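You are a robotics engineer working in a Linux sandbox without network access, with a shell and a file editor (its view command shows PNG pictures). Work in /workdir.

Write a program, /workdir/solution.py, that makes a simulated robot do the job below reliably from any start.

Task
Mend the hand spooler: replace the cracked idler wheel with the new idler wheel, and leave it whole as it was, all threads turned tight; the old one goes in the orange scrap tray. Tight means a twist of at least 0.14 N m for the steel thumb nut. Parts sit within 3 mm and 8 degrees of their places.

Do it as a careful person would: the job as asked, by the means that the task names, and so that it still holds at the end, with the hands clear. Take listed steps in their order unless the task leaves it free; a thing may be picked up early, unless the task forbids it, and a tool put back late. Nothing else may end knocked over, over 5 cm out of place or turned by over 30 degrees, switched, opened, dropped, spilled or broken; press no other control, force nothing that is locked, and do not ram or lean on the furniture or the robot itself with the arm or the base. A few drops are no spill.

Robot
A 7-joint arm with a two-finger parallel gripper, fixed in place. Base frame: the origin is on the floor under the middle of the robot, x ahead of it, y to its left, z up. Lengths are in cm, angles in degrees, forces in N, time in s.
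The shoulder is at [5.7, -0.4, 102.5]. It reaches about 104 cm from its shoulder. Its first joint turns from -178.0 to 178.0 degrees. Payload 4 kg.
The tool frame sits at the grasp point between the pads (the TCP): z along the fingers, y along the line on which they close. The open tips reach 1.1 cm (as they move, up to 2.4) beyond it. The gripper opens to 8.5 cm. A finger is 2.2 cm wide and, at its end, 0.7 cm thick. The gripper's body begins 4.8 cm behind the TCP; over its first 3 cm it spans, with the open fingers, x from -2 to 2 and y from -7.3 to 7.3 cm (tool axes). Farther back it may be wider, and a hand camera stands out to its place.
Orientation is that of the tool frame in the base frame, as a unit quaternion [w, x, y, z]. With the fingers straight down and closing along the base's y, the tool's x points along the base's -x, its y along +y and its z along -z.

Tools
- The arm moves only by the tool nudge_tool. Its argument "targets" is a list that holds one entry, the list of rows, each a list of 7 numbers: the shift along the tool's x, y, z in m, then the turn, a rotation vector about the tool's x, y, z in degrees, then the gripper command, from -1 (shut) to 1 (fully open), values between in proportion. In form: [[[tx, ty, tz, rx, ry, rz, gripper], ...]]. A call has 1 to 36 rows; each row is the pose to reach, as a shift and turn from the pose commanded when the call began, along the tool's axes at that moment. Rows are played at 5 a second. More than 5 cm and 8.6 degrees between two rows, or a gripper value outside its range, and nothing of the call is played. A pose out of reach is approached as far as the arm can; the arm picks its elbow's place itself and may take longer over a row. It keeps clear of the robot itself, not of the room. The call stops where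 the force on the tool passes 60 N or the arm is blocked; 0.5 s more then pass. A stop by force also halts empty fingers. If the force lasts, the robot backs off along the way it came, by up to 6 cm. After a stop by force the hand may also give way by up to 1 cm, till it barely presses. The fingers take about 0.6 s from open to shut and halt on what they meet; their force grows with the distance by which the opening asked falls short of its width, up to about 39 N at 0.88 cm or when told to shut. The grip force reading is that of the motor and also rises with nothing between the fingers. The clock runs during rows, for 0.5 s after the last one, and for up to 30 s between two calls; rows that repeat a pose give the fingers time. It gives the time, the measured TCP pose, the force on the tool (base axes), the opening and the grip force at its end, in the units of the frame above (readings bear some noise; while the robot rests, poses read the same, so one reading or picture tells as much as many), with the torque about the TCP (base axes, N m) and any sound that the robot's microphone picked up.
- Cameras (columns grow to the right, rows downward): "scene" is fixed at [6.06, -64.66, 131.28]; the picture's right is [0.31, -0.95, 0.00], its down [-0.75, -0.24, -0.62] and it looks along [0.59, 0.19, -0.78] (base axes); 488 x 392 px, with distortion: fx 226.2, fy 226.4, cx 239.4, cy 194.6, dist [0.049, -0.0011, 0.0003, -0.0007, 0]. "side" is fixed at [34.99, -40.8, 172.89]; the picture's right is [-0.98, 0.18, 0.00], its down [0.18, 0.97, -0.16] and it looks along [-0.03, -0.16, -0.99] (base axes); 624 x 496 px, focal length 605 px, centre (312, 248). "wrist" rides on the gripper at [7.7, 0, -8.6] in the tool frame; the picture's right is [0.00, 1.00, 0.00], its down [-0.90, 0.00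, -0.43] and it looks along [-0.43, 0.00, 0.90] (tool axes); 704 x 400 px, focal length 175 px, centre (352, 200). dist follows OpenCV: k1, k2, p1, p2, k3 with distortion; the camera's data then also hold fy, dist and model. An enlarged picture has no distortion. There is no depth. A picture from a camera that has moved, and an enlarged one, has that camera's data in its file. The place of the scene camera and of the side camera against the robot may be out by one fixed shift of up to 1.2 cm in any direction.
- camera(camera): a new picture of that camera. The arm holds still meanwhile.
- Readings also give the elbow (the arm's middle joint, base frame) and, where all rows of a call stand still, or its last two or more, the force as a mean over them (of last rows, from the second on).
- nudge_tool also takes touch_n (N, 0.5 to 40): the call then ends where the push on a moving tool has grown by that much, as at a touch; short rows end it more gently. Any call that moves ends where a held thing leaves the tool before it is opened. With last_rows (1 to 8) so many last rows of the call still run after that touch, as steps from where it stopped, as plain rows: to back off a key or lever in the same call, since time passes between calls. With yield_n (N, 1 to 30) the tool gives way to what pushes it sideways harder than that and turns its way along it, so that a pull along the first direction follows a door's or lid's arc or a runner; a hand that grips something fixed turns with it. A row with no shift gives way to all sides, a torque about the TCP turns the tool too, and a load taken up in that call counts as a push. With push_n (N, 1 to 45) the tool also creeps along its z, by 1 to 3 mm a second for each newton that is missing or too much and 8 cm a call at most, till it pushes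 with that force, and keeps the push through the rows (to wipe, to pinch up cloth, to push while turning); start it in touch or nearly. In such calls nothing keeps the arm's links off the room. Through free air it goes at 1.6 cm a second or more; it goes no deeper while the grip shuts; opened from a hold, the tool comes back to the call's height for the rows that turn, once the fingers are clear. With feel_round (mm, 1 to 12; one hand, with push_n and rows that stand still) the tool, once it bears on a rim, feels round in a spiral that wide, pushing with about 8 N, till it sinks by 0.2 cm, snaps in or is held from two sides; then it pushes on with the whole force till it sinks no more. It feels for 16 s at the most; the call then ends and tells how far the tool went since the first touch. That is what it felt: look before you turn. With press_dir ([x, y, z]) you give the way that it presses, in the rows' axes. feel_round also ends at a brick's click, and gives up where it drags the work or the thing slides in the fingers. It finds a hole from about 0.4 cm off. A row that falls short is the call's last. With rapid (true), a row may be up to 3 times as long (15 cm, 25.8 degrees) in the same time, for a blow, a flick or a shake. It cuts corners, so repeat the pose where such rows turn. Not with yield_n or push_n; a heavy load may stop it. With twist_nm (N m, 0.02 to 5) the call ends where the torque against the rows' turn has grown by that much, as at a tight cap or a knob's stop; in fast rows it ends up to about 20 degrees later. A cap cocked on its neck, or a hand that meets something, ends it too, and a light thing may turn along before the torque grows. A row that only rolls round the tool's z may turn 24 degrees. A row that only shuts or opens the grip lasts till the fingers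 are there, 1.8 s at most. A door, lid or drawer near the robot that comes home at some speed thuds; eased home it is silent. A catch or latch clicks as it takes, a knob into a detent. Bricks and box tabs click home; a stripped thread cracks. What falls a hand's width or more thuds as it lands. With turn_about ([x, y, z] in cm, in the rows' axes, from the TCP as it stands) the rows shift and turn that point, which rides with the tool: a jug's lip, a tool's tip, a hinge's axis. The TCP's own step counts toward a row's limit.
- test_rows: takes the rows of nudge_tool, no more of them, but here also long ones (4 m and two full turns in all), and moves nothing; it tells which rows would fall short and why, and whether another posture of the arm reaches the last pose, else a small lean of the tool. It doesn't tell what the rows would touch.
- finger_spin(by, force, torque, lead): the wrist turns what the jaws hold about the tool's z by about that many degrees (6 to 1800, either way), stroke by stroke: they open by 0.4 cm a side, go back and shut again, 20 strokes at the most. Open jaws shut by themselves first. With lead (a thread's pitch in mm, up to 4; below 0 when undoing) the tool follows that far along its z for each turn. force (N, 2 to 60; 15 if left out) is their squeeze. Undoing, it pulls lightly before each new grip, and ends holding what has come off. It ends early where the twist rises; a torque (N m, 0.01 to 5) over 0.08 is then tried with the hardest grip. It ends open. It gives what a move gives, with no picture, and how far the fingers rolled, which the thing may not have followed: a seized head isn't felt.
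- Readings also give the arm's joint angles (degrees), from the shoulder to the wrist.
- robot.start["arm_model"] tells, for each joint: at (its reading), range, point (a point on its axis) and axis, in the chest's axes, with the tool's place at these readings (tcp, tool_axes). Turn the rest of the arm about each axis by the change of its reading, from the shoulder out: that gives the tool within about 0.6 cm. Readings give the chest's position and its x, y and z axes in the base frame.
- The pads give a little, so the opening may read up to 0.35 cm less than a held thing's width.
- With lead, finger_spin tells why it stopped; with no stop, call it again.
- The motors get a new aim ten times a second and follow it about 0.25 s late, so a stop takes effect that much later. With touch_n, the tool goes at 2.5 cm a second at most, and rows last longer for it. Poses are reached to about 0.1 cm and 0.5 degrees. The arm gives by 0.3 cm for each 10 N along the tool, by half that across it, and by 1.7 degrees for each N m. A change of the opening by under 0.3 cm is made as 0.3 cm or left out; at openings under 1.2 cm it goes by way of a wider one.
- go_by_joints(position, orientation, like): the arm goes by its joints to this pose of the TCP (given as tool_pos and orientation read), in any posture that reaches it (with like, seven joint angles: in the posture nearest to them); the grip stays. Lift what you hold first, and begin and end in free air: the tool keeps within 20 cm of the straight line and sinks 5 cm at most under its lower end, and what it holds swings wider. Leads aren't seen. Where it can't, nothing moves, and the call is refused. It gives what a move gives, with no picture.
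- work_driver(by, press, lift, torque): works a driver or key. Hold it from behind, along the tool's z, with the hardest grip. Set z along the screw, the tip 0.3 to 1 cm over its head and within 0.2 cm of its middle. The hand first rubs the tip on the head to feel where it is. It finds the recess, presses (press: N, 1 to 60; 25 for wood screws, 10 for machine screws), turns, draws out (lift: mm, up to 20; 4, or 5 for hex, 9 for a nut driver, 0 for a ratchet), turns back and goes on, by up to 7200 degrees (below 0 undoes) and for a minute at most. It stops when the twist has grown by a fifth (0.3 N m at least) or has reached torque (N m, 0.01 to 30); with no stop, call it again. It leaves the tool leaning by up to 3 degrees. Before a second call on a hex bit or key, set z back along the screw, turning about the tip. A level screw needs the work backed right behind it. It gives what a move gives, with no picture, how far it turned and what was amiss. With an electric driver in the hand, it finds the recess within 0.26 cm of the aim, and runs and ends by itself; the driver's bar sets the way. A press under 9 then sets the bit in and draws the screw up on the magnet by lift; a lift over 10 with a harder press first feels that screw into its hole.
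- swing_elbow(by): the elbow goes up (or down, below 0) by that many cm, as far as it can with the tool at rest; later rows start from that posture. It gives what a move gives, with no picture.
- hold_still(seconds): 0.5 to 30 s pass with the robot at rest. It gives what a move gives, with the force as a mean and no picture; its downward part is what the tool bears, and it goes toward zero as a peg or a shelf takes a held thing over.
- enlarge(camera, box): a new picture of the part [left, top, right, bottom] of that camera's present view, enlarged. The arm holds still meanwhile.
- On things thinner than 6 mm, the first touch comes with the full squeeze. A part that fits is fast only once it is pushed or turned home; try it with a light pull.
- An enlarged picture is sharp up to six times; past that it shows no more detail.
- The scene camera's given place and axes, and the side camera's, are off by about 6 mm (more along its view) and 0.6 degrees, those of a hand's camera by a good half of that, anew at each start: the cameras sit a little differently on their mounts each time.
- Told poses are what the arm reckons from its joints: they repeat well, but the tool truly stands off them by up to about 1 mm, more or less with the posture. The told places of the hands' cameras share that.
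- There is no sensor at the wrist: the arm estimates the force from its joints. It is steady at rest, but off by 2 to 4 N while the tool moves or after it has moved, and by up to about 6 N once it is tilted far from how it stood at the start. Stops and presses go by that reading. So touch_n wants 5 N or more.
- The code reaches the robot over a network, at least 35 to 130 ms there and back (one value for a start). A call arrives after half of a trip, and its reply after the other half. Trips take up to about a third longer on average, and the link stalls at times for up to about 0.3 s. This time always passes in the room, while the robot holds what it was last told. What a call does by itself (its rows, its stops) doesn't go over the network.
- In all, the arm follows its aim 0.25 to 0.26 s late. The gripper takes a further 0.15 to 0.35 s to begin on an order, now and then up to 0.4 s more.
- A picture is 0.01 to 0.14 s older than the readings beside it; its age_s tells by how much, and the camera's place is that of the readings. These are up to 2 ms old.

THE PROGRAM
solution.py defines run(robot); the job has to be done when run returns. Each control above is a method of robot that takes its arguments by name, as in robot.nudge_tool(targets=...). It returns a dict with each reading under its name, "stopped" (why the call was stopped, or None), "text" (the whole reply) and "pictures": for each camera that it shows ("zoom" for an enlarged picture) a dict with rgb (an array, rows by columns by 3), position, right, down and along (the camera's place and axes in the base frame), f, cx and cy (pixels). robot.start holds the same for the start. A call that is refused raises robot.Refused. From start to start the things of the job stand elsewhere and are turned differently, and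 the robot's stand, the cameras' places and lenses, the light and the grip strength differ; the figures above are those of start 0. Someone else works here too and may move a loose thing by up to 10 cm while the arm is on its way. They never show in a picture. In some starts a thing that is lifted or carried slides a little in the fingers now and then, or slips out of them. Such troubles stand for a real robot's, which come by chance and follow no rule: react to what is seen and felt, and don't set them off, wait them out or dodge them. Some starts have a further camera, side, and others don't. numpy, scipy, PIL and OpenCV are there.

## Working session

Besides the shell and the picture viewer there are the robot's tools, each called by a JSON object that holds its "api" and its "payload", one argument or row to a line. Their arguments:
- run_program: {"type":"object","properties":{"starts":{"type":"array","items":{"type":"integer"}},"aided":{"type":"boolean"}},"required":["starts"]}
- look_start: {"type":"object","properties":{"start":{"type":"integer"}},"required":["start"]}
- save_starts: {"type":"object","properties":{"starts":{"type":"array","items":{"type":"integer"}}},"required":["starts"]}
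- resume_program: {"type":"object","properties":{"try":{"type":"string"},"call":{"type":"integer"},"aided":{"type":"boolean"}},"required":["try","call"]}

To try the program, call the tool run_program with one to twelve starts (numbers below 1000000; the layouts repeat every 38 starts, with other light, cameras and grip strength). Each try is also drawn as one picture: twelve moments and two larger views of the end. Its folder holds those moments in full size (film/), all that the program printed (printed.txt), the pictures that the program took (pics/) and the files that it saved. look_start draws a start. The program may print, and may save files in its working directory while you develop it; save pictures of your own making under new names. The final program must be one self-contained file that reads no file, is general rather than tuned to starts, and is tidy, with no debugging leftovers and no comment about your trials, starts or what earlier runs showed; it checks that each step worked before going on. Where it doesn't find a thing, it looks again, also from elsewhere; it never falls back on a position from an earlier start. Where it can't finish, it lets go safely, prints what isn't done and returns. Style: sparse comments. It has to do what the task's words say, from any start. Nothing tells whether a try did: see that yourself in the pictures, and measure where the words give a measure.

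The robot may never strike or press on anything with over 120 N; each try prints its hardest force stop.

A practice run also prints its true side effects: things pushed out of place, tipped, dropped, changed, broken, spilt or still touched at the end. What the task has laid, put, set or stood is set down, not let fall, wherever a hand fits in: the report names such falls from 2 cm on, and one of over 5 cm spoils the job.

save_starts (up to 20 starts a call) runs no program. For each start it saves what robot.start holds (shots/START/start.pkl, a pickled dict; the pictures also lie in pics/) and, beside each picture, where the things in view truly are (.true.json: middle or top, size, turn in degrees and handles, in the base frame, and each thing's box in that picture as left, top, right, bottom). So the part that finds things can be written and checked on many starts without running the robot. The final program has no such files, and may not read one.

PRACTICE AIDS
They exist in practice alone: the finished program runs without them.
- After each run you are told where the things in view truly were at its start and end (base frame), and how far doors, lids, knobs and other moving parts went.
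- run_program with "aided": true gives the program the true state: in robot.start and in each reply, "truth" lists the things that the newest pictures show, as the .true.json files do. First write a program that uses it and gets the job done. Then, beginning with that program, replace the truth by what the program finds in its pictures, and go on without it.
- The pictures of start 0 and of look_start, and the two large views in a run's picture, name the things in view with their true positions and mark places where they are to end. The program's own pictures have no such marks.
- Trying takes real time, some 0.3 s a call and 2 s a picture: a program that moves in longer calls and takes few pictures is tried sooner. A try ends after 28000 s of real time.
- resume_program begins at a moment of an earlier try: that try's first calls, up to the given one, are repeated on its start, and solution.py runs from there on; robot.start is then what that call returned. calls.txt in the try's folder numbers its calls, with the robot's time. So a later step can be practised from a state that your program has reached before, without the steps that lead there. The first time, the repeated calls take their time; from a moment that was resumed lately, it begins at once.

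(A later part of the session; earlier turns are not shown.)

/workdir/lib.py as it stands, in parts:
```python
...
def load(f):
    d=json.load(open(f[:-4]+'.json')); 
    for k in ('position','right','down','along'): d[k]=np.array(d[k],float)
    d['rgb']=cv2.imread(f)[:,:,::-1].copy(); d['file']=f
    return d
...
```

```bash
cd /workdir; ls; ls dev runs; cat dev/base.py; cat dev/vis0.py
```

```text
cal.py
cal2.py
cal3.py
coarse.py
dev
lib.py
m.py
mont.py
mounts.pkl
pics
pr.sh
runs
shots
solution.py
start0
tab.py
tab2.py
v
dev:
base.py
vis0.py
vis1.py

runs:
004_start1
005_start0
006_start0
007_start0
008_start0
009_start0
010_start0
011_start0
012_start1
012_start10
012_start11
012_start2
012_start20
012_start3
012_start5
012_start7
012_start8
012_start9
import math, pickle
import numpy as np
import cv2
from scipy.spatial.transform import Rotation as Rot

def quat_R(q):
    return Rot.from_quat([q[1], q[2], q[3], q[0]]).as_matrix()

def down(yaw):
    """yaw: heading of the tool's x (the camera's side), degrees."""
    c, s = math.cos(math.radians(yaw)), math.sin(math.radians(yaw))
    return np.array([[c, s, 0], [s, -c, 0], [0, 0, -1.0]])

def wrap(a):
    return (a + 180) % 360 - 180

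def lean(p):
    d = np.array(p) - [6, 0, 102.5]; r = math.hypot(d[0], d[1])
    for a in np.radians(np.arange(0, 40, 0.25)):
        if math.hypot(r - 31 * math.sin(a), d[2] + 31 * math.cos(a)) < 71.3: break
    return Rot.from_rotvec(np.array([d[1], -d[0], 0]) / r * a).as_matrix()

def gcmd(w):
    return float(np.clip(w / 8.5 * 2 - 1, -1, 1))

class Arm:
    def __init__(s, robot):
        s.r = robot; s.last = robot.start; s.g = 1.0; s.log = []
    @property
    def p(s): return np.array(s.last['tool_pos'], float)
    @property
    def R(s): return quat_R(s.last['orientation'])
    def note(s, tag, r):
        if 'tool_pos' in r: s.last = r
        print('##', tag, ' | '.join(l for l in r['text'].split('\n') if not l.startswith(('chest', 'elbow', 'truth'))))
        return r
    @property
    def heading(s):
        R = s.R; return math.degrees(math.atan2(R[1, 0], R[0, 0]))
    def turn_to(s, p, h):
        az = lambda q: math.degrees(math.atan2(q[1], q[0] - 5.7))
        j7 = s.last['joint angles'][6] - wrap(az(p) - az(s.p))
        return wrap(j7 + h - s.heading) - j7
    def move(s, p=None, h=None, g=None, step=4.0, astep=7.0, hold=0, **kw):
        p0, R0, h0 = s.p, s.R, s.heading
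        p = p0 if p is None else np.array(p, float); h = h0 if h is None else h
        if g is not None: s.g = g
        dh = s.turn_to(p, h)
        n = max(1, math.ceil(np.linalg.norm(p - p0) / step), math.ceil(abs(dh) / astep))
        rows = []
        for k in range(1, n + 1):
            w = Rot.from_matrix(R0.T @ lean(p0 + (p - p0) * k / n) @ down(h0 + dh * k / n)).as_rotvec(degrees=True)
            rows.append([*(R0.T @ (p - p0) * k / n / 100), *w, s.g])
        rows += [rows[-1]] * hold
        r = s.note('move', s.r.nudge_tool(targets=[[list(map(float, x)) for x in rows[:36]]], **kw))
        if 'out of reach' in r['text']: raise RuntimeError('reach')
        if n > 36 and not r['stopped']: return s.move(p, h, g, step, astep, hold, **kw)
        return r
    def cam(s, c='wrist'):
        r = s.r.camera(camera=c); return r['pictures'][c]
    def zoom(s, box, c='wrist'):
        r = s.r.enlarge(camera=c, box=[float(x) for x in box]); return r['pictures']['zoom']
    def zoom_at(s, P, half, c='wrist', pic=None):
        pic = pic or s.cam(c)
        u, v = project(pic, P)
        H, W = pic['rgb'].shape[:2]; u = np.clip(u, half, W - half); v = np.clip(v, half, H - half)
        return s.zoom([u - half, v - half, u + half, v + half], c)

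def project(pic, P):
    d = np.asarray(P, float) - pic['position']
    z = d @ pic['along']
    return pic['cx'] + pic['f'] * (d @ pic['right']) / z, pic['cy'] + pic['f'] * (d @ pic['down']) / z

def truth(r):
    t = r['truth']
    if isinstance(t, dict): t = t['things']
    return {x['name']: x for x in t}

def tr(r, *names):
    T = truth(r)
    for n in names:
        if n in T: print('   truth', n, T[n]['centre'], T[n].get('yaw'), T[n].get('tilt'))
import math, cv2, numpy as np
from scipy.optimize import least_squares
from scipy.spatial.transform import Rotation as Rot
UP = np.array([0, 0, 1.0])

class View:
    def __init__(self, pic, mount=np.zeros(6)):
        self.img = np.asarray(pic['rgb'], np.float32)
        self.told = np.array(pic['position'], float), np.array([pic['right'], pic['down'], pic['along']], float).T
        self.f, self.c = pic['f'], np.array([pic['cx'], pic['cy']]) - 0.5
        self.correct(mount)
    def correct(self, mount):
        eye, axes = self.told
        self.eye = eye + axes @ mount[:3]
        self.axes = axes @ Rot.from_rotvec(mount[3:]).as_matrix()
    def pixel(self, points):
        d = (np.asarray(points, float) - self.eye) @ self.axes
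        return self.c + self.f * d[..., :2] / np.maximum(d[..., 2:], 1e-3)
    def hit(self, pixels, point, normal=UP):
        xy = (np.asarray(pixels, float) - self.c) / self.f
        rays = np.concatenate([xy, np.ones_like(xy[..., :1])], -1) @ self.axes.T
        return self.eye + rays * (((point - self.eye) @ normal) / (rays @ normal))[..., None]
    def sample(self, points):
        uv = self.pixel(points).astype(np.float32)
        return cv2.remap(self.img, uv[..., 0], uv[..., 1], cv2.INTER_LINEAR, borderMode=cv2.BORDER_REPLICATE)
    def plan(self, centre, half, step):
        s = np.arange(-round(half / step), round(half / step) + 1) * step
        x, y = np.meshgrid(s, s)
        grid = np.asarray(centre, float) + np.stack([x, y, 0 * x], -1)
        return self.sample(grid), grid

def edge_field(img):
    g = cv2.GaussianBlur(np.log(img + 25), (0, 0), 1.0)
    gx, gy = cv2.Sobel(g, -1, 1, 0, scale=0.125), cv2.Sobel(g, -1, 0, 1, scale=0.125)
    xx, yy, xy = (gx * gx).sum(2), (gy * gy).sum(2), (gx * gy).sum(2)
    norm = xx + yy + 0.025 ** 2
    return (xx - yy) / norm, 2 * xy / norm

def ring_score(field, radius):
    n = int(radius + 3)
    y, x = np.mgrid[-n:n + 1, -n:n + 1]
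    weight = np.exp(-0.5 * ((np.hypot(x, y) - radius) / 0.7) ** 2)
    weight /= weight.sum()
    twice = 2 * np.arctan2(y, x)
    return sum(cv2.filter2D(f, -1, (weight * k).astype(np.float32), borderType=cv2.BORDER_CONSTANT)
               for f, k in zip(field, (np.cos(twice), np.sin(twice))))

def spokes(normal, count=72):
    u = np.cross(normal, [0.3, 1, 0.1]); u /= np.linalg.norm(u)
    t = np.linspace(0, 2 * np.pi, count, endpoint=False)[:, None]
    return np.cos(t) * u + np.sin(t) * np.cross(normal, u)

def rim_pixels(view, centre, normal, radius, window):
    out = spokes(normal)
    px = np.linalg.norm(centre - view.eye) / view.f
    step = px / 2
    n = int(window / step) + 7
    s = np.arange(-n, n + 1) * step
    side = np.cross(normal, out)
    base = centre + out[:, None] * (radius + s)[None, :, None]
    prof = sum(view.sample(base + side[:, None] * k * px) for k in (-2, -1, 0, 1, 2)) / 5
    prof = cv2.GaussianBlur(prof, (9, 1), 2.0)
    grad = np.linalg.norm(np.gradient(prof, axis=1), axis=2)
    peak = np.zeros_like(grad, bool)
    peak[:, 1:-1] = (grad[:, 1:-1] >= grad[:, :-2]) & (grad[:, 1:-1] > grad[:, 2:])
    merit = np.sqrt(grad) * peak * np.exp(-(s / window) ** 2) * (np.abs(s) <= window)
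    rows, i = np.arange(len(out)), np.clip(merit.argmax(1), 1, len(s) - 2)
    a, b, c = grad[rows, i - 1], grad[rows, i], grad[rows, i + 1]
    at = s[i] + step * 0.5 * (a - c) / np.minimum(a - 2 * b + c, -1e-6)
    good = (merit.max(1) > 0) & (b > 0.8)
    return view.pixel(centre + out * (radius + at)[:, None])[good]

def misfit(view, rims, radii, centre, normal):
    return np.concatenate([np.linalg.norm(view.hit(p, centre, normal) - centre, axis=1) - r for p, r in zip(rims, radii)])

def fit_face(view, centre, radii, windows=(0.08, 0.05, 0.035)):
    centre = np.array(centre, float)
    for w in windows:
        rims = [rim_pixels(view, centre, UP, r, w) for r in radii]
        sol = least_squares(lambda c: misfit(view, rims, radii, c, UP), centre, loss='cauchy', f_scale=0.008)
        centre = sol.x
    return centre, (np.abs(sol.fun) < 0.015).sum() / (72 * len(radii)), rims

def seek_face(view, guess, radii, half, step=0.05):
    img, grid = view.plan(guess, half + radii[-1], step)
    field = edge_field(img)
    score = sum(ring_score(field, r / step) for r in radii) / len(radii)
    i = np.unravel_index(score.argmax(), score.shape)
    return grid[i], score[i]
```

```bash
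cd /workdir; cat dev/vis1.py; cat coarse.py; cat cal2.py; cat lib.py; cat tab2.py; cat m.py; cat pr.sh; cat solution.py | tail -70
```

```text
from vis0 import *
NUT=[0.325,1.145]; HUB=[0.46,1.5]; CRANK=[3.47,3.92]; PULLEY=[1.15]
def plan(view, centre, half, step):
    img, grid = view.plan(centre, half, step)
    uv = view.pixel(grid); H, W = view.img.shape[:2]
    seen = (uv > 1).all(2) & (uv < [W - 2, H - 2]).all(2)
    return img, grid, seen

def peaks(score, least, apart, most=6):
    score = score.copy(); out = []
    while len(out) < most:
        i = np.unravel_index(score.argmax(), score.shape)
        if score[i] < least: break
        out.append((i, float(score[i])))
        cv2.circle(score, (int(i[1]), int(i[0])), int(apart), -1, -1)
    return out

def annulus(img, i, r0, r1):
    n = int(r1) + 1
    y, x = np.mgrid[-n:n + 1, -n:n + 1]
    m = (np.hypot(x, y) >= r0) & (np.hypot(x, y) <= r1)
    return img[np.clip(i[0] + y[m], 0, img.shape[0] - 1), np.clip(i[1] + x[m], 0, img.shape[1] - 1)]

def find_spoolers(view, near, half, top, step=0.15):
    img, grid, seen = plan(view, [*near[:2], top + 4.0], half, step)
    field = [f * seen for f in edge_field(img)]
    crank = sum(ring_score(field, r / step) for r in CRANK) / 2
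    pulley = ring_score(field, PULLEY[0] / step)
    t = np.radians(np.arange(0, 360, 1.0))
    out = []
    for i, s in peaks(crank, 0.25, 3 / step):
        u, v = i[1] + 9.75 / step * np.cos(t), i[0] + 9.75 / step * np.sin(t)
        p = cv2.remap(cv2.dilate(pulley, np.ones((3, 3))), u[None].astype(np.float32), v[None].astype(np.float32), cv2.INTER_LINEAR)[0]
        k = p.argmax(); a = np.array([np.cos(t[k]), np.sin(t[k]), 0])
        out.append((grid[i] + 6.25 * a, np.degrees(t[k]), s, p[k]))
    return out

def find_wheels(view, near, half, top, step=0.15):
    img, grid, seen = plan(view, [*near[:2], top + 1.2], half, step)
    field = [f * seen for f in edge_field(img)]
    score = (ring_score(field, HUB[1] / step) + ring_score(field, 2.2 / step) + 0.5 * ring_score(field, HUB[0] / step)) / 2.5
    out = []
    for i, s in peaks(score, 0.3, 2 / step):
        hub, tyre, around = (np.median(annulus(img, i, a / step, b / step), 0) for a, b in ((0.7, 1.25), (1.75, 2.0), (3.0, 4.0)))
        out.append((grid[i], s, hub, tyre, around))
    return out
from cal2 import *
from vis1 import *
np.set_printoptions(precision=1,suppress=True,linewidth=200)
TP=[];FP=[];TW=[];FW=[]
for s in list(range(48)):
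    T=truth(s); nut=np.array(T['steel thumb nut']['centre']); new=np.array(T['new idler wheel']['centre'])
    fs=[f'shots/{s}/pics/000_wrist.png',f'shots/{s}/pics/000_side.png']+pics(f'runs/012_start{s}','wrist')[1:4]
    for f in fs:
        v=View(load(f))
        for p,yaw,a,b in find_spoolers(v,v.eye,55,74):
            e=np.linalg.norm(p[:2]-nut[:2]); (TP if e<3 else FP).append((f,p,a,b,e,(yaw-T['hand spooler']['yaw']+180)%360-180))
        for p,a,h,t,ar in find_wheels(v,v.eye,55,74):
            e=np.linalg.norm(p[:2]-new[:2]); (TW if e<3 else FW).append((f,p,a,h,t,ar,e,np.linalg.norm(p[:2]-nut[:2])))
for k in ('runs','000_wrist','side'):
    A=np.array([x[2:] for x in TP if k in x[0]]); print(k,len(A),'true pct',np.round(np.percentile(np.abs(A),[0,10,50,100],axis=0),2).tolist())
    print('  false',[(x[0][5:],round(x[2],2),round(float(x[3]),2),round(x[4])) for x in sorted((x for x in FP if k in x[0]),key=lambda x:-x[2]-x[3])[:5]])
    A=np.array([[x[2],x[4].mean()/x[5].mean(),x[3][0]/x[4][0],x[6]] for x in TW if k in x[0]]); print('  wheel',len(A),np.round(np.percentile(A,[0,10,50,100],axis=0),2).tolist())
    for x in sorted((x for x in FW if k in x[0] and x[4].mean()/x[5].mean()<0.8 and x[3][0]>x[4][0]),key=lambda x:-x[2])[:5]: print('     ',x[0][5:],round(x[2],2),x[3],x[4],x[5],round(x[7]))
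from lib import *
import sys,pickle; sys.path.insert(0,'dev')
from vis0 import *
from tab2 import truth
np.set_printoptions(precision=3,suppress=True,linewidth=200)
NUT=[0.325,1.145]; HUB=[0.46,1.5]
def calibrate(V,top):
    px=[]
    for v in V:
        c,sc=seek_face(v,top,NUT,1.5,0.04)
        for w in (0.08,0.04):
            rim=rim_pixels(v,c,UP,NUT[0],w)
            y=least_squares(lambda y:misfit(v,[rim],y[2:],np.r_[y[:2],c[2]],UP),np.r_[c[:2],NUT[0]],loss='cauchy',f_scale=0.008).x; c=np.r_[y[:2],c[2]]
        px.append(v.pixel(c))
    prior=np.r_[np.full(3,1/0.5),np.full(3,1/np.radians(0.35))]
    def r0(x):
        out=[]
        for v,p in zip(V,px):
            v.correct(x[:6]); out.append((v.hit(p,top)[:2]-x[6:8])/0.015)
        return np.concatenate(out+[x[:6]*prior])
    xs=[1,1,1,.05,.05,.05,1,1]
    x=least_squares(r0,np.r_[np.zeros(6),top[:2]],x_scale=xs,loss='soft_l1').x; x0=x.copy()
    for w in (0.05,0.035):
        r0(x); c=np.r_[x[6:8],top[2]]
        RR=[[rim_pixels(v,c,UP,r,w) for r in NUT] for v in V]
        def res(x):
            out=[]
            for v,rims in zip(V,RR):
                v.correct(x[:6]); out.append(misfit(v,rims,NUT,np.r_[x[6:8],top[2]],UP)/0.008)
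            return np.concatenate(out+[x[:6]*prior]*25)
        x=least_squares(res,x,loss='cauchy',x_scale=xs).x
    res(x)
    return x,x0
if __name__=='__main__':
  M={}; ims=[]
  for s in (1,2,3,5,7,8,9,10,11,20):
    T=truth(s); top=np.array(T['steel thumb nut']['centre']); top[2]=79.77
    z=pics(f'runs/012_start{s}','zoom')
    V=[View(load(f)) for f in z[5:10]]
    x,x0=calibrate(V,top); M[s]=x
    P=np.array([fit_face(v,[x[6],x[7],79.77],NUT,(0.05,0.035))[0] for v in V])
    print(s,'dt',x0[:3],x[:3],'dr',np.degrees(x[3:6]),'err',x[6:8]-top[:2],'spread',P.std(0))
    new=np.array(T['new idler wheel']['centre']); new[2]=75.2
    for f in z[10:12]:
        v=View(load(f),x[:6]); c,sc=seek_face(v,new,HUB,1.5); c2,q,rims=fit_face(v,c,HUB)
        if q>0.3: print('      wheel',c2-new,round(q,2),end='')
    print()
    v=View(load(z[4]),x[:6]); im,_=v.plan(np.r_[x[6:8],78.0],11,0.05); ims.append(im.astype(np.uint8))
  pickle.dump(M,open('mounts.pkl','wb'))
  sheet(ims[:8],4,'v/a.png')
import json,glob,cv2,numpy as np,os
def load(f):
    d=json.load(open(f[:-4]+'.json')); 
    for k in ('position','right','down','along'): d[k]=np.array(d[k],float)
    d['rgb']=cv2.imread(f)[:,:,::-1].copy(); d['file']=f
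    return d
def pics(run,kind=''):
    return sorted(glob.glob(f'{run}/pics/*{kind}.png'))
def sheet(ims,n,out,labels=None,size=None):
    if size: ims=[cv2.resize(i,size,interpolation=cv2.INTER_AREA) for i in ims]
    H=max(i.shape[0] for i in ims); W=max(i.shape[1] for i in ims); cs=[]
    for k,i in enumerate(ims):
        c=np.zeros((H,W,3),np.uint8); c[:i.shape[0],:i.shape[1]]=i[:,:,::-1] if i.ndim==3 else i[:,:,None]
        if labels: cv2.putText(c,str(labels[k]),(3,14),0,0.5,(0,255,255),1)
        cs.append(c)
    while len(cs)%n: cs.append(np.zeros_like(cs[0]))
    cv2.imwrite(out,np.vstack([np.hstack(cs[i:i+n]) for i in range(0,len(cs),n)]))
import pickle,json,glob,os,sys
import numpy as np
def truth(s):
    T={}
    for f in glob.glob(f'shots/{s}/pics/*.true.json'):
        for t in json.load(open(f))['things']: T[t['name']]=t
    return T
if __name__=='__main__':
  for s in sorted(int(x) for x in os.listdir('shots')):
    d=pickle.load(open(f'shots/{s}/start.pkl','rb'))
    T=truth(s)
    g=lambda n:(T[n].get('centre',T[n].get('top')),T[n].get('yaw')) if n in T else None
    print(s,d['tool_pos'],list(d['pictures']),'nut',g('steel thumb nut'),'new',g('new idler wheel'),'tray',g('tray'),'leaf',g('hand spooler leaflet'))
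import sys,cv2,numpy as np
out=sys.argv[1]; n=int(sys.argv[2]); fs=sys.argv[3:]
ims=[cv2.imread(f) for f in fs]
H=max(i.shape[0] for i in ims); W=max(i.shape[1] for i in ims)
cs=[]
for f,i in zip(fs,ims):
    c=np.zeros((H,W,3),np.uint8); c[:i.shape[0],:i.shape[1]]=i; cv2.putText(c,f.split('/')[-1][:-4],(5,18),0,0.6,(0,255,255),1); cs.append(c)
while len(cs)%n: cs.append(np.zeros_like(cs[0]))
cv2.imwrite(out,np.vstack([np.hstack(cs[i:i+n]) for i in range(0,len(cs),n)]))
cut -c1-520 $1/printed.txt | sed -e 's/joints allow a turn about the tool.s z of: [^|]*//' -e 's/orientation: //' -e 's/joint angles: [^|]*//' -e 's/## move clock: //' -e 's/tool_pos: //' -e 's/the commanded pose now.*//' | awk '!/truth/ || !seen[$0]++'
        return wrap(j7 + h - s.heading) - j7
    def move(s, p=None, h=None, g=None, step=4.0, astep=7.0, hold=0, **kw):
        p0, R0, h0 = s.p, s.R, s.heading
        p = p0 if p is None else np.array(p, float); h = h0 if h is None else h
        if g is not None: s.g = g
        dh = s.turn_to(p, h)
        n = max(1, math.ceil(np.linalg.norm(p - p0) / step), math.ceil(abs(dh) / astep))
        rows = []
        for k in range(1, n + 1):
            w = Rot.from_matrix(R0.T @ lean(p0 + (p - p0) * k / n) @ down(h0 + dh * k / n)).as_rotvec(degrees=True)
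            rows.append([*(R0.T @ (p - p0) * k / n / 100), *w, s.g])
        rows += [rows[-1]] * hold
        r = s.note('move', s.r.nudge_tool(targets=[[list(map(float, x)) for x in rows[:36]]], **kw))
        if 'out of reach' in r['text']: raise RuntimeError('reach')
        if n > 36 and not r['stopped']: return s.move(p, h, g, step, astep, hold, **kw)
        return r
    def cam(s, c='wrist'):
        r = s.r.camera(camera=c); return r['pictures'][c]
    def zoom(s, box, c='wrist'):
        r = s.r.enlarge(camera=c, box=[float(x) for x in box]); return r['pictures']['zoom']
    def zoom_at(s, P, half, c='wrist', pic=None):
        pic = pic or s.cam(c)
        u, v = project(pic, P)
        H, W = pic['rgb'].shape[:2]; u = np.clip(u, half, W - half); v = np.clip(v, half, H - half)
        return s.zoom([u - half, v - half, u + half, v + half], c)

def project(pic, P):
    d = np.asarray(P, float) - pic['position']
    z = d @ pic['along']
    return pic['cx'] + pic['f'] * (d @ pic['right']) / z, pic['cy'] + pic['f'] * (d @ pic['down']) / z

def truth(r):
    t = r['truth']
    if isinstance(t, dict): t = t['things']
    return {x['name']: x for x in t}

def tr(r, *names):
    T = truth(r)
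    for n in names:
        if n in T: print('   truth', n, T[n]['centre'], T[n].get('yaw'), T[n].get('tilt'))

def run(robot):
    global lean
    a = Arm(robot); a.note = lambda tag, r: (setattr(a, 'last', r), r)[1]
    T = truth(robot.start)
    nut = np.array(T['steel thumb nut']['centre']); new = np.array(T['new idler wheel']['centre']); tray = np.array(T['tray']['top'])
    yaw = T['hand spooler']['yaw']
    az = lambda q: math.degrees(math.atan2(q[1], q[0] - 6))
    lean0 = lean
    def lean1(p):
        d = np.array(p) - [6, 0, 0]; r = math.hypot(d[0], d[1])
        return Rot.from_rotvec(np.array([d[1], -d[0], 0]) / r * math.radians(4 * k)).as_matrix()
    lean = lean1
    for da in (-10, -35):
        t = az(tray) + da
        for k in ((0, 1, 2, 3) if da == -10 else (3,)):
            a.move([6 + 48 * math.cos(math.radians(t)), 48 * math.sin(math.radians(t)), 100], t, astep=5)
        a.cam(); a.zoom([0, 0, 414, 235]); a.zoom([290, 0, 704, 235])
    for k in (2, 1, 0): a.move()
    lean = lean0
    h0 = az(nut)
    top = nut + [0, 0, 0.85]
    a.move([*nut[:2], 90], h0, g=gcmd(5)); p = a.cam(); a.zoom_at(top, 60, pic=p)
    for dh, z in ((0, 83.5), (-80, 83.5), (-80, 88), (80, 88), (80, 83.5)):
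        a.move([*nut[:2], z], h0 + dh); a.zoom_at(top, 34)
    a.move([*nut[:2], 88], h0 + 80)
    a.move([*new[:2], 88], az(new) + 100); a.zoom_at(new, 60)
    a.move([*new[:2], 80], az(new) + 100); a.zoom_at(new, 34)
    a.move([*new[:2], 88], az(new) + 100)
    a.move([*tray[:2], 88], az(tray) + 100); a.zoom_at(tray, 80)
```

```bash
cd /workdir; ls runs/012_start1/pics runs/009_start0/pics runs/008_start0/pics| head -120; python3 m.py v/a.png 2 runs/012_start1/pics/*_wrist.png | head; cat shots/1/pics/000_wrist.true.json | head -80; python3 -c "
import pickle
d=pickle.load(open('shots/1/start.pkl','rb'))
print(d.keys()); print(d['text']); print({k:(v if k!='rgb' else v.shape) for k,v in d['pictures']['scene'].items()}); print({k:(v if k!='rgb' else v.shape) for k,v in d['pictures']['wrist'].items()}); print(d['arm_model'])"
```

```text
runs/008_start0/pics:
041_wrist.json
041_wrist.png
046_wrist.json
046_wrist.png
047_zoom.json
047_zoom.png
050_wrist.json
050_wrist.png
051_zoom.json
051_zoom.png
054_wrist.json
054_wrist.png
055_zoom.json
055_zoom.png
059_wrist.json
059_wrist.png
060_zoom.json
060_zoom.png
063_wrist.json
063_wrist.png
064_zoom.json
064_zoom.png
066_wrist.json
066_wrist.png
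067_zoom.json
067_zoom.png

runs/009_start0/pics:
068_zoom.json
068_zoom.png
075_wrist.json
075_wrist.png
076_zoom.json
076_zoom.png
078_wrist.json
078_wrist.png
079_zoom.json
079_zoom.png
081_wrist.json
081_wrist.png
082_zoom.json
082_zoom.png
086_wrist.json
086_wrist.png
087_zoom.json
087_zoom.png
090_wrist.json
090_wrist.png
091_zoom.json
091_zoom.png
094_wrist.json
094_wrist.png
095_zoom.json
095_zoom.png
097_wrist.json
097_wrist.png
098_zoom.json
098_zoom.png
100_wrist.json
100_wrist.png
101_zoom.json
101_zoom.png
104_wrist.json
104_wrist.png
105_zoom.json
105_zoom.png
109_wrist.json
109_wrist.png
110_zoom.json
110_zoom.png
114_wrist.json
114_wrist.png
115_zoom.json
115_zoom.png
118_wrist.json
118_wrist.png
119_zoom.json
119_zoom.png

runs/012_start1/pics:
000_scene.json
000_scene.png
000_side.json
000_side.png
000_wrist.json
000_wrist.png
006_wrist.json
006_wrist.png
007_zoom.json
007_zoom.png
008_zoom.json
008_zoom.png
010_wrist.json
010_wrist.png
011_zoom.json
011_zoom.png
012_zoom.json
012_zoom.png
018_wrist.json
018_wrist.png
019_zoom.json
019_zoom.png
021_wrist.json
021_wrist.png
022_zoom.json
022_zoom.png
025_wrist.json
025_wrist.png
026_zoom.json
026_zoom.png
028_wrist.json
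028_wrist.png
029_zoom.json
029_zoom.png
032_wrist.json
032_wrist.png
033_zoom.json
033_zoom.png
035_wrist.json
{"time_s": 0.0, "things": [{"name": "hand spooler", "centre": [11.2, -57.1, 76.4], "size": [19.0, 8.5, 4.7], "yaw": -152.0, "tilt": 0, "foot_top_z": [74.0, 78.7], "box": [230, 55, 320, 167]}, {"name": "new idler wheel", "centre": [12.3, -72.2, 74.6], "size": [4.4, 4.4, 1.2], "yaw": 48.0, "tilt": 0, "foot_top_z": [74.0, 75.2], "box": [194, 112, 220, 135]}, {"name": "steel thumb nut", "centre": [9.6, -58.0, 78.9], "size": [2.5, 2.5, 1.7], "yaw": -152.0, "tilt": 0, "foot_top_z": [78.1, 79.8], "box": [254, 99, 271, 116]}, {"name": "cracked idler wheel", "centre": [9.6, -58.0, 77.4], "size": [4.4, 4.4, 1.2], "yaw": -152.0, "tilt": 0, "foot_top_z": [76.8, 78.0], "box": [254, 94, 280, 121]}, {"name": "tray", "top": [30.0, -63.7, 74.4], "size": [9.8, 7.2], "yaw": 180.0}, {"name": "crank wheel", "centre": [15.3, -55.0, 77.4], "moves": "turns", "axis": [0.0, 0.0, 1.0], "pivot": [15.1, -55.1, 76.8], "now": 0.0, "shut_open": [0.0, 360.0], "box": [267, 117, 309, 161]}, {"name": "bobbin pulley", "centre": [6.5, -59.6, 77.5], "moves": "turns", "axis": [0.0, 0.0, 1.0], "pivot": [6.5, -59.6, 76.8], "now": 0.0, "shut_open": [0.0, 360.0], "box": [246, 80, 263, 97]}, {"name": "orange scrap tray", "centre": [30.0, -63.7, 75.0], "size": [11.0, 8.5, 2.0], "yaw": 180.0, "tilt": 0, "foot_top_z": [74.0, 76.0], "box": [242, 180, 287, 223]}]}dict_keys(['stopped', 'text', 'clock', 'tool_pos', 'orientation', 'force', 'moment', 'grip_width', 'finger_force', 'joint angles', 'elbow', 'chest position', 'chest axes', 'pictures', 'arm_model'])
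clock: 0.0
tool_pos: [18.04, -42.27, 104.79]
orientation: [0.0, 0.0, 1.0, 0.001]
force: [0.0, -0.1, -0.3]
moment: [0.01, 0.0, 0.01]
grip_width: 8.52
finger_force: 0.1
joint angles: [-74.0, 18.4, 0.4, 83.9, -0.1, 77.8, -105.6]
elbow: [9.09, -12.9, 142.4]
chest position: [-0.01, -0.01, 102.48]
chest axes: [[1.0, 0.0, 0.0], [0.0, 1.0, 0.0], [0.0, 0.0, 1.0]]
{'position': array([ 38.96, -64.95, 147.23]), 'right': array([0.0521, 0.9986, 0.    ]), 'down': array([ 0.8109, -0.0423, -0.5837]), 'along': array([-0.5829,  0.0304, -0.812 ]), 'f': 227.1, 'cx': 239.4, 'cy': 194.6, 'fy': 227.4, 'dist': array([ 0.049 , -0.0011,  0.0003, -0.0007,  0.    ]), 'model': 'radial', 'age_s': 0.079, 'rgb': (392, 488, 3)}
{'position': array([ 10.32, -42.26, 113.44]), 'right': array([ 2.e-04,  1.e+00, -1.e-04]), 'down': array([ 9.018e-01, -2.000e-04,  4.323e-01]), 'along': array([ 4.323e-01, -2.000e-04, -9.018e-01]), 'f': 175.0, 'cx': 352.0, 'cy': 200.0, 'age_s': 0.023, 'rgb': (400, 704, 3)}
{'at': [-73.97, 18.37, 0.44, 83.88, -0.14, 77.83, -105.6], 'range': [[-175.0, 175.0], [-126.0, 126.0], [-175.0, 175.0], [2.0, 145.0], [-175.0, 175.0], [-117.0, 117.0], [-175.0, 175.0]], 'point': [[6.0, 0.0, -12.84], [5.48, -0.15, 0.0], [6.7, -6.7, 19.97], [9.15, -12.9, 39.93], [15.24, -32.35, 35.51], [18.03, -42.31, 33.26], [18.04, -42.29, 16.52]], 'axis': [[0.0, 0.0, 1.0], [0.9611, 0.2762, 0.0], [-0.087, 0.3029, -0.949], [0.9631, 0.2692, -0.0024], [-0.2626, 0.9413, 0.2121], [0.9632, 0.2687, 0.0], [0.0004, -0.0013, 1.0]], 'slides': [False, False, False, False, False, False, False], 'tcp': [18.04, -42.27, 2.31], 'tool_axes': [[-1.0, 0.0001, 0.0004], [0.0001, 1.0, 0.0013], [-0.0004, 0.0013, -1.0]]}
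```

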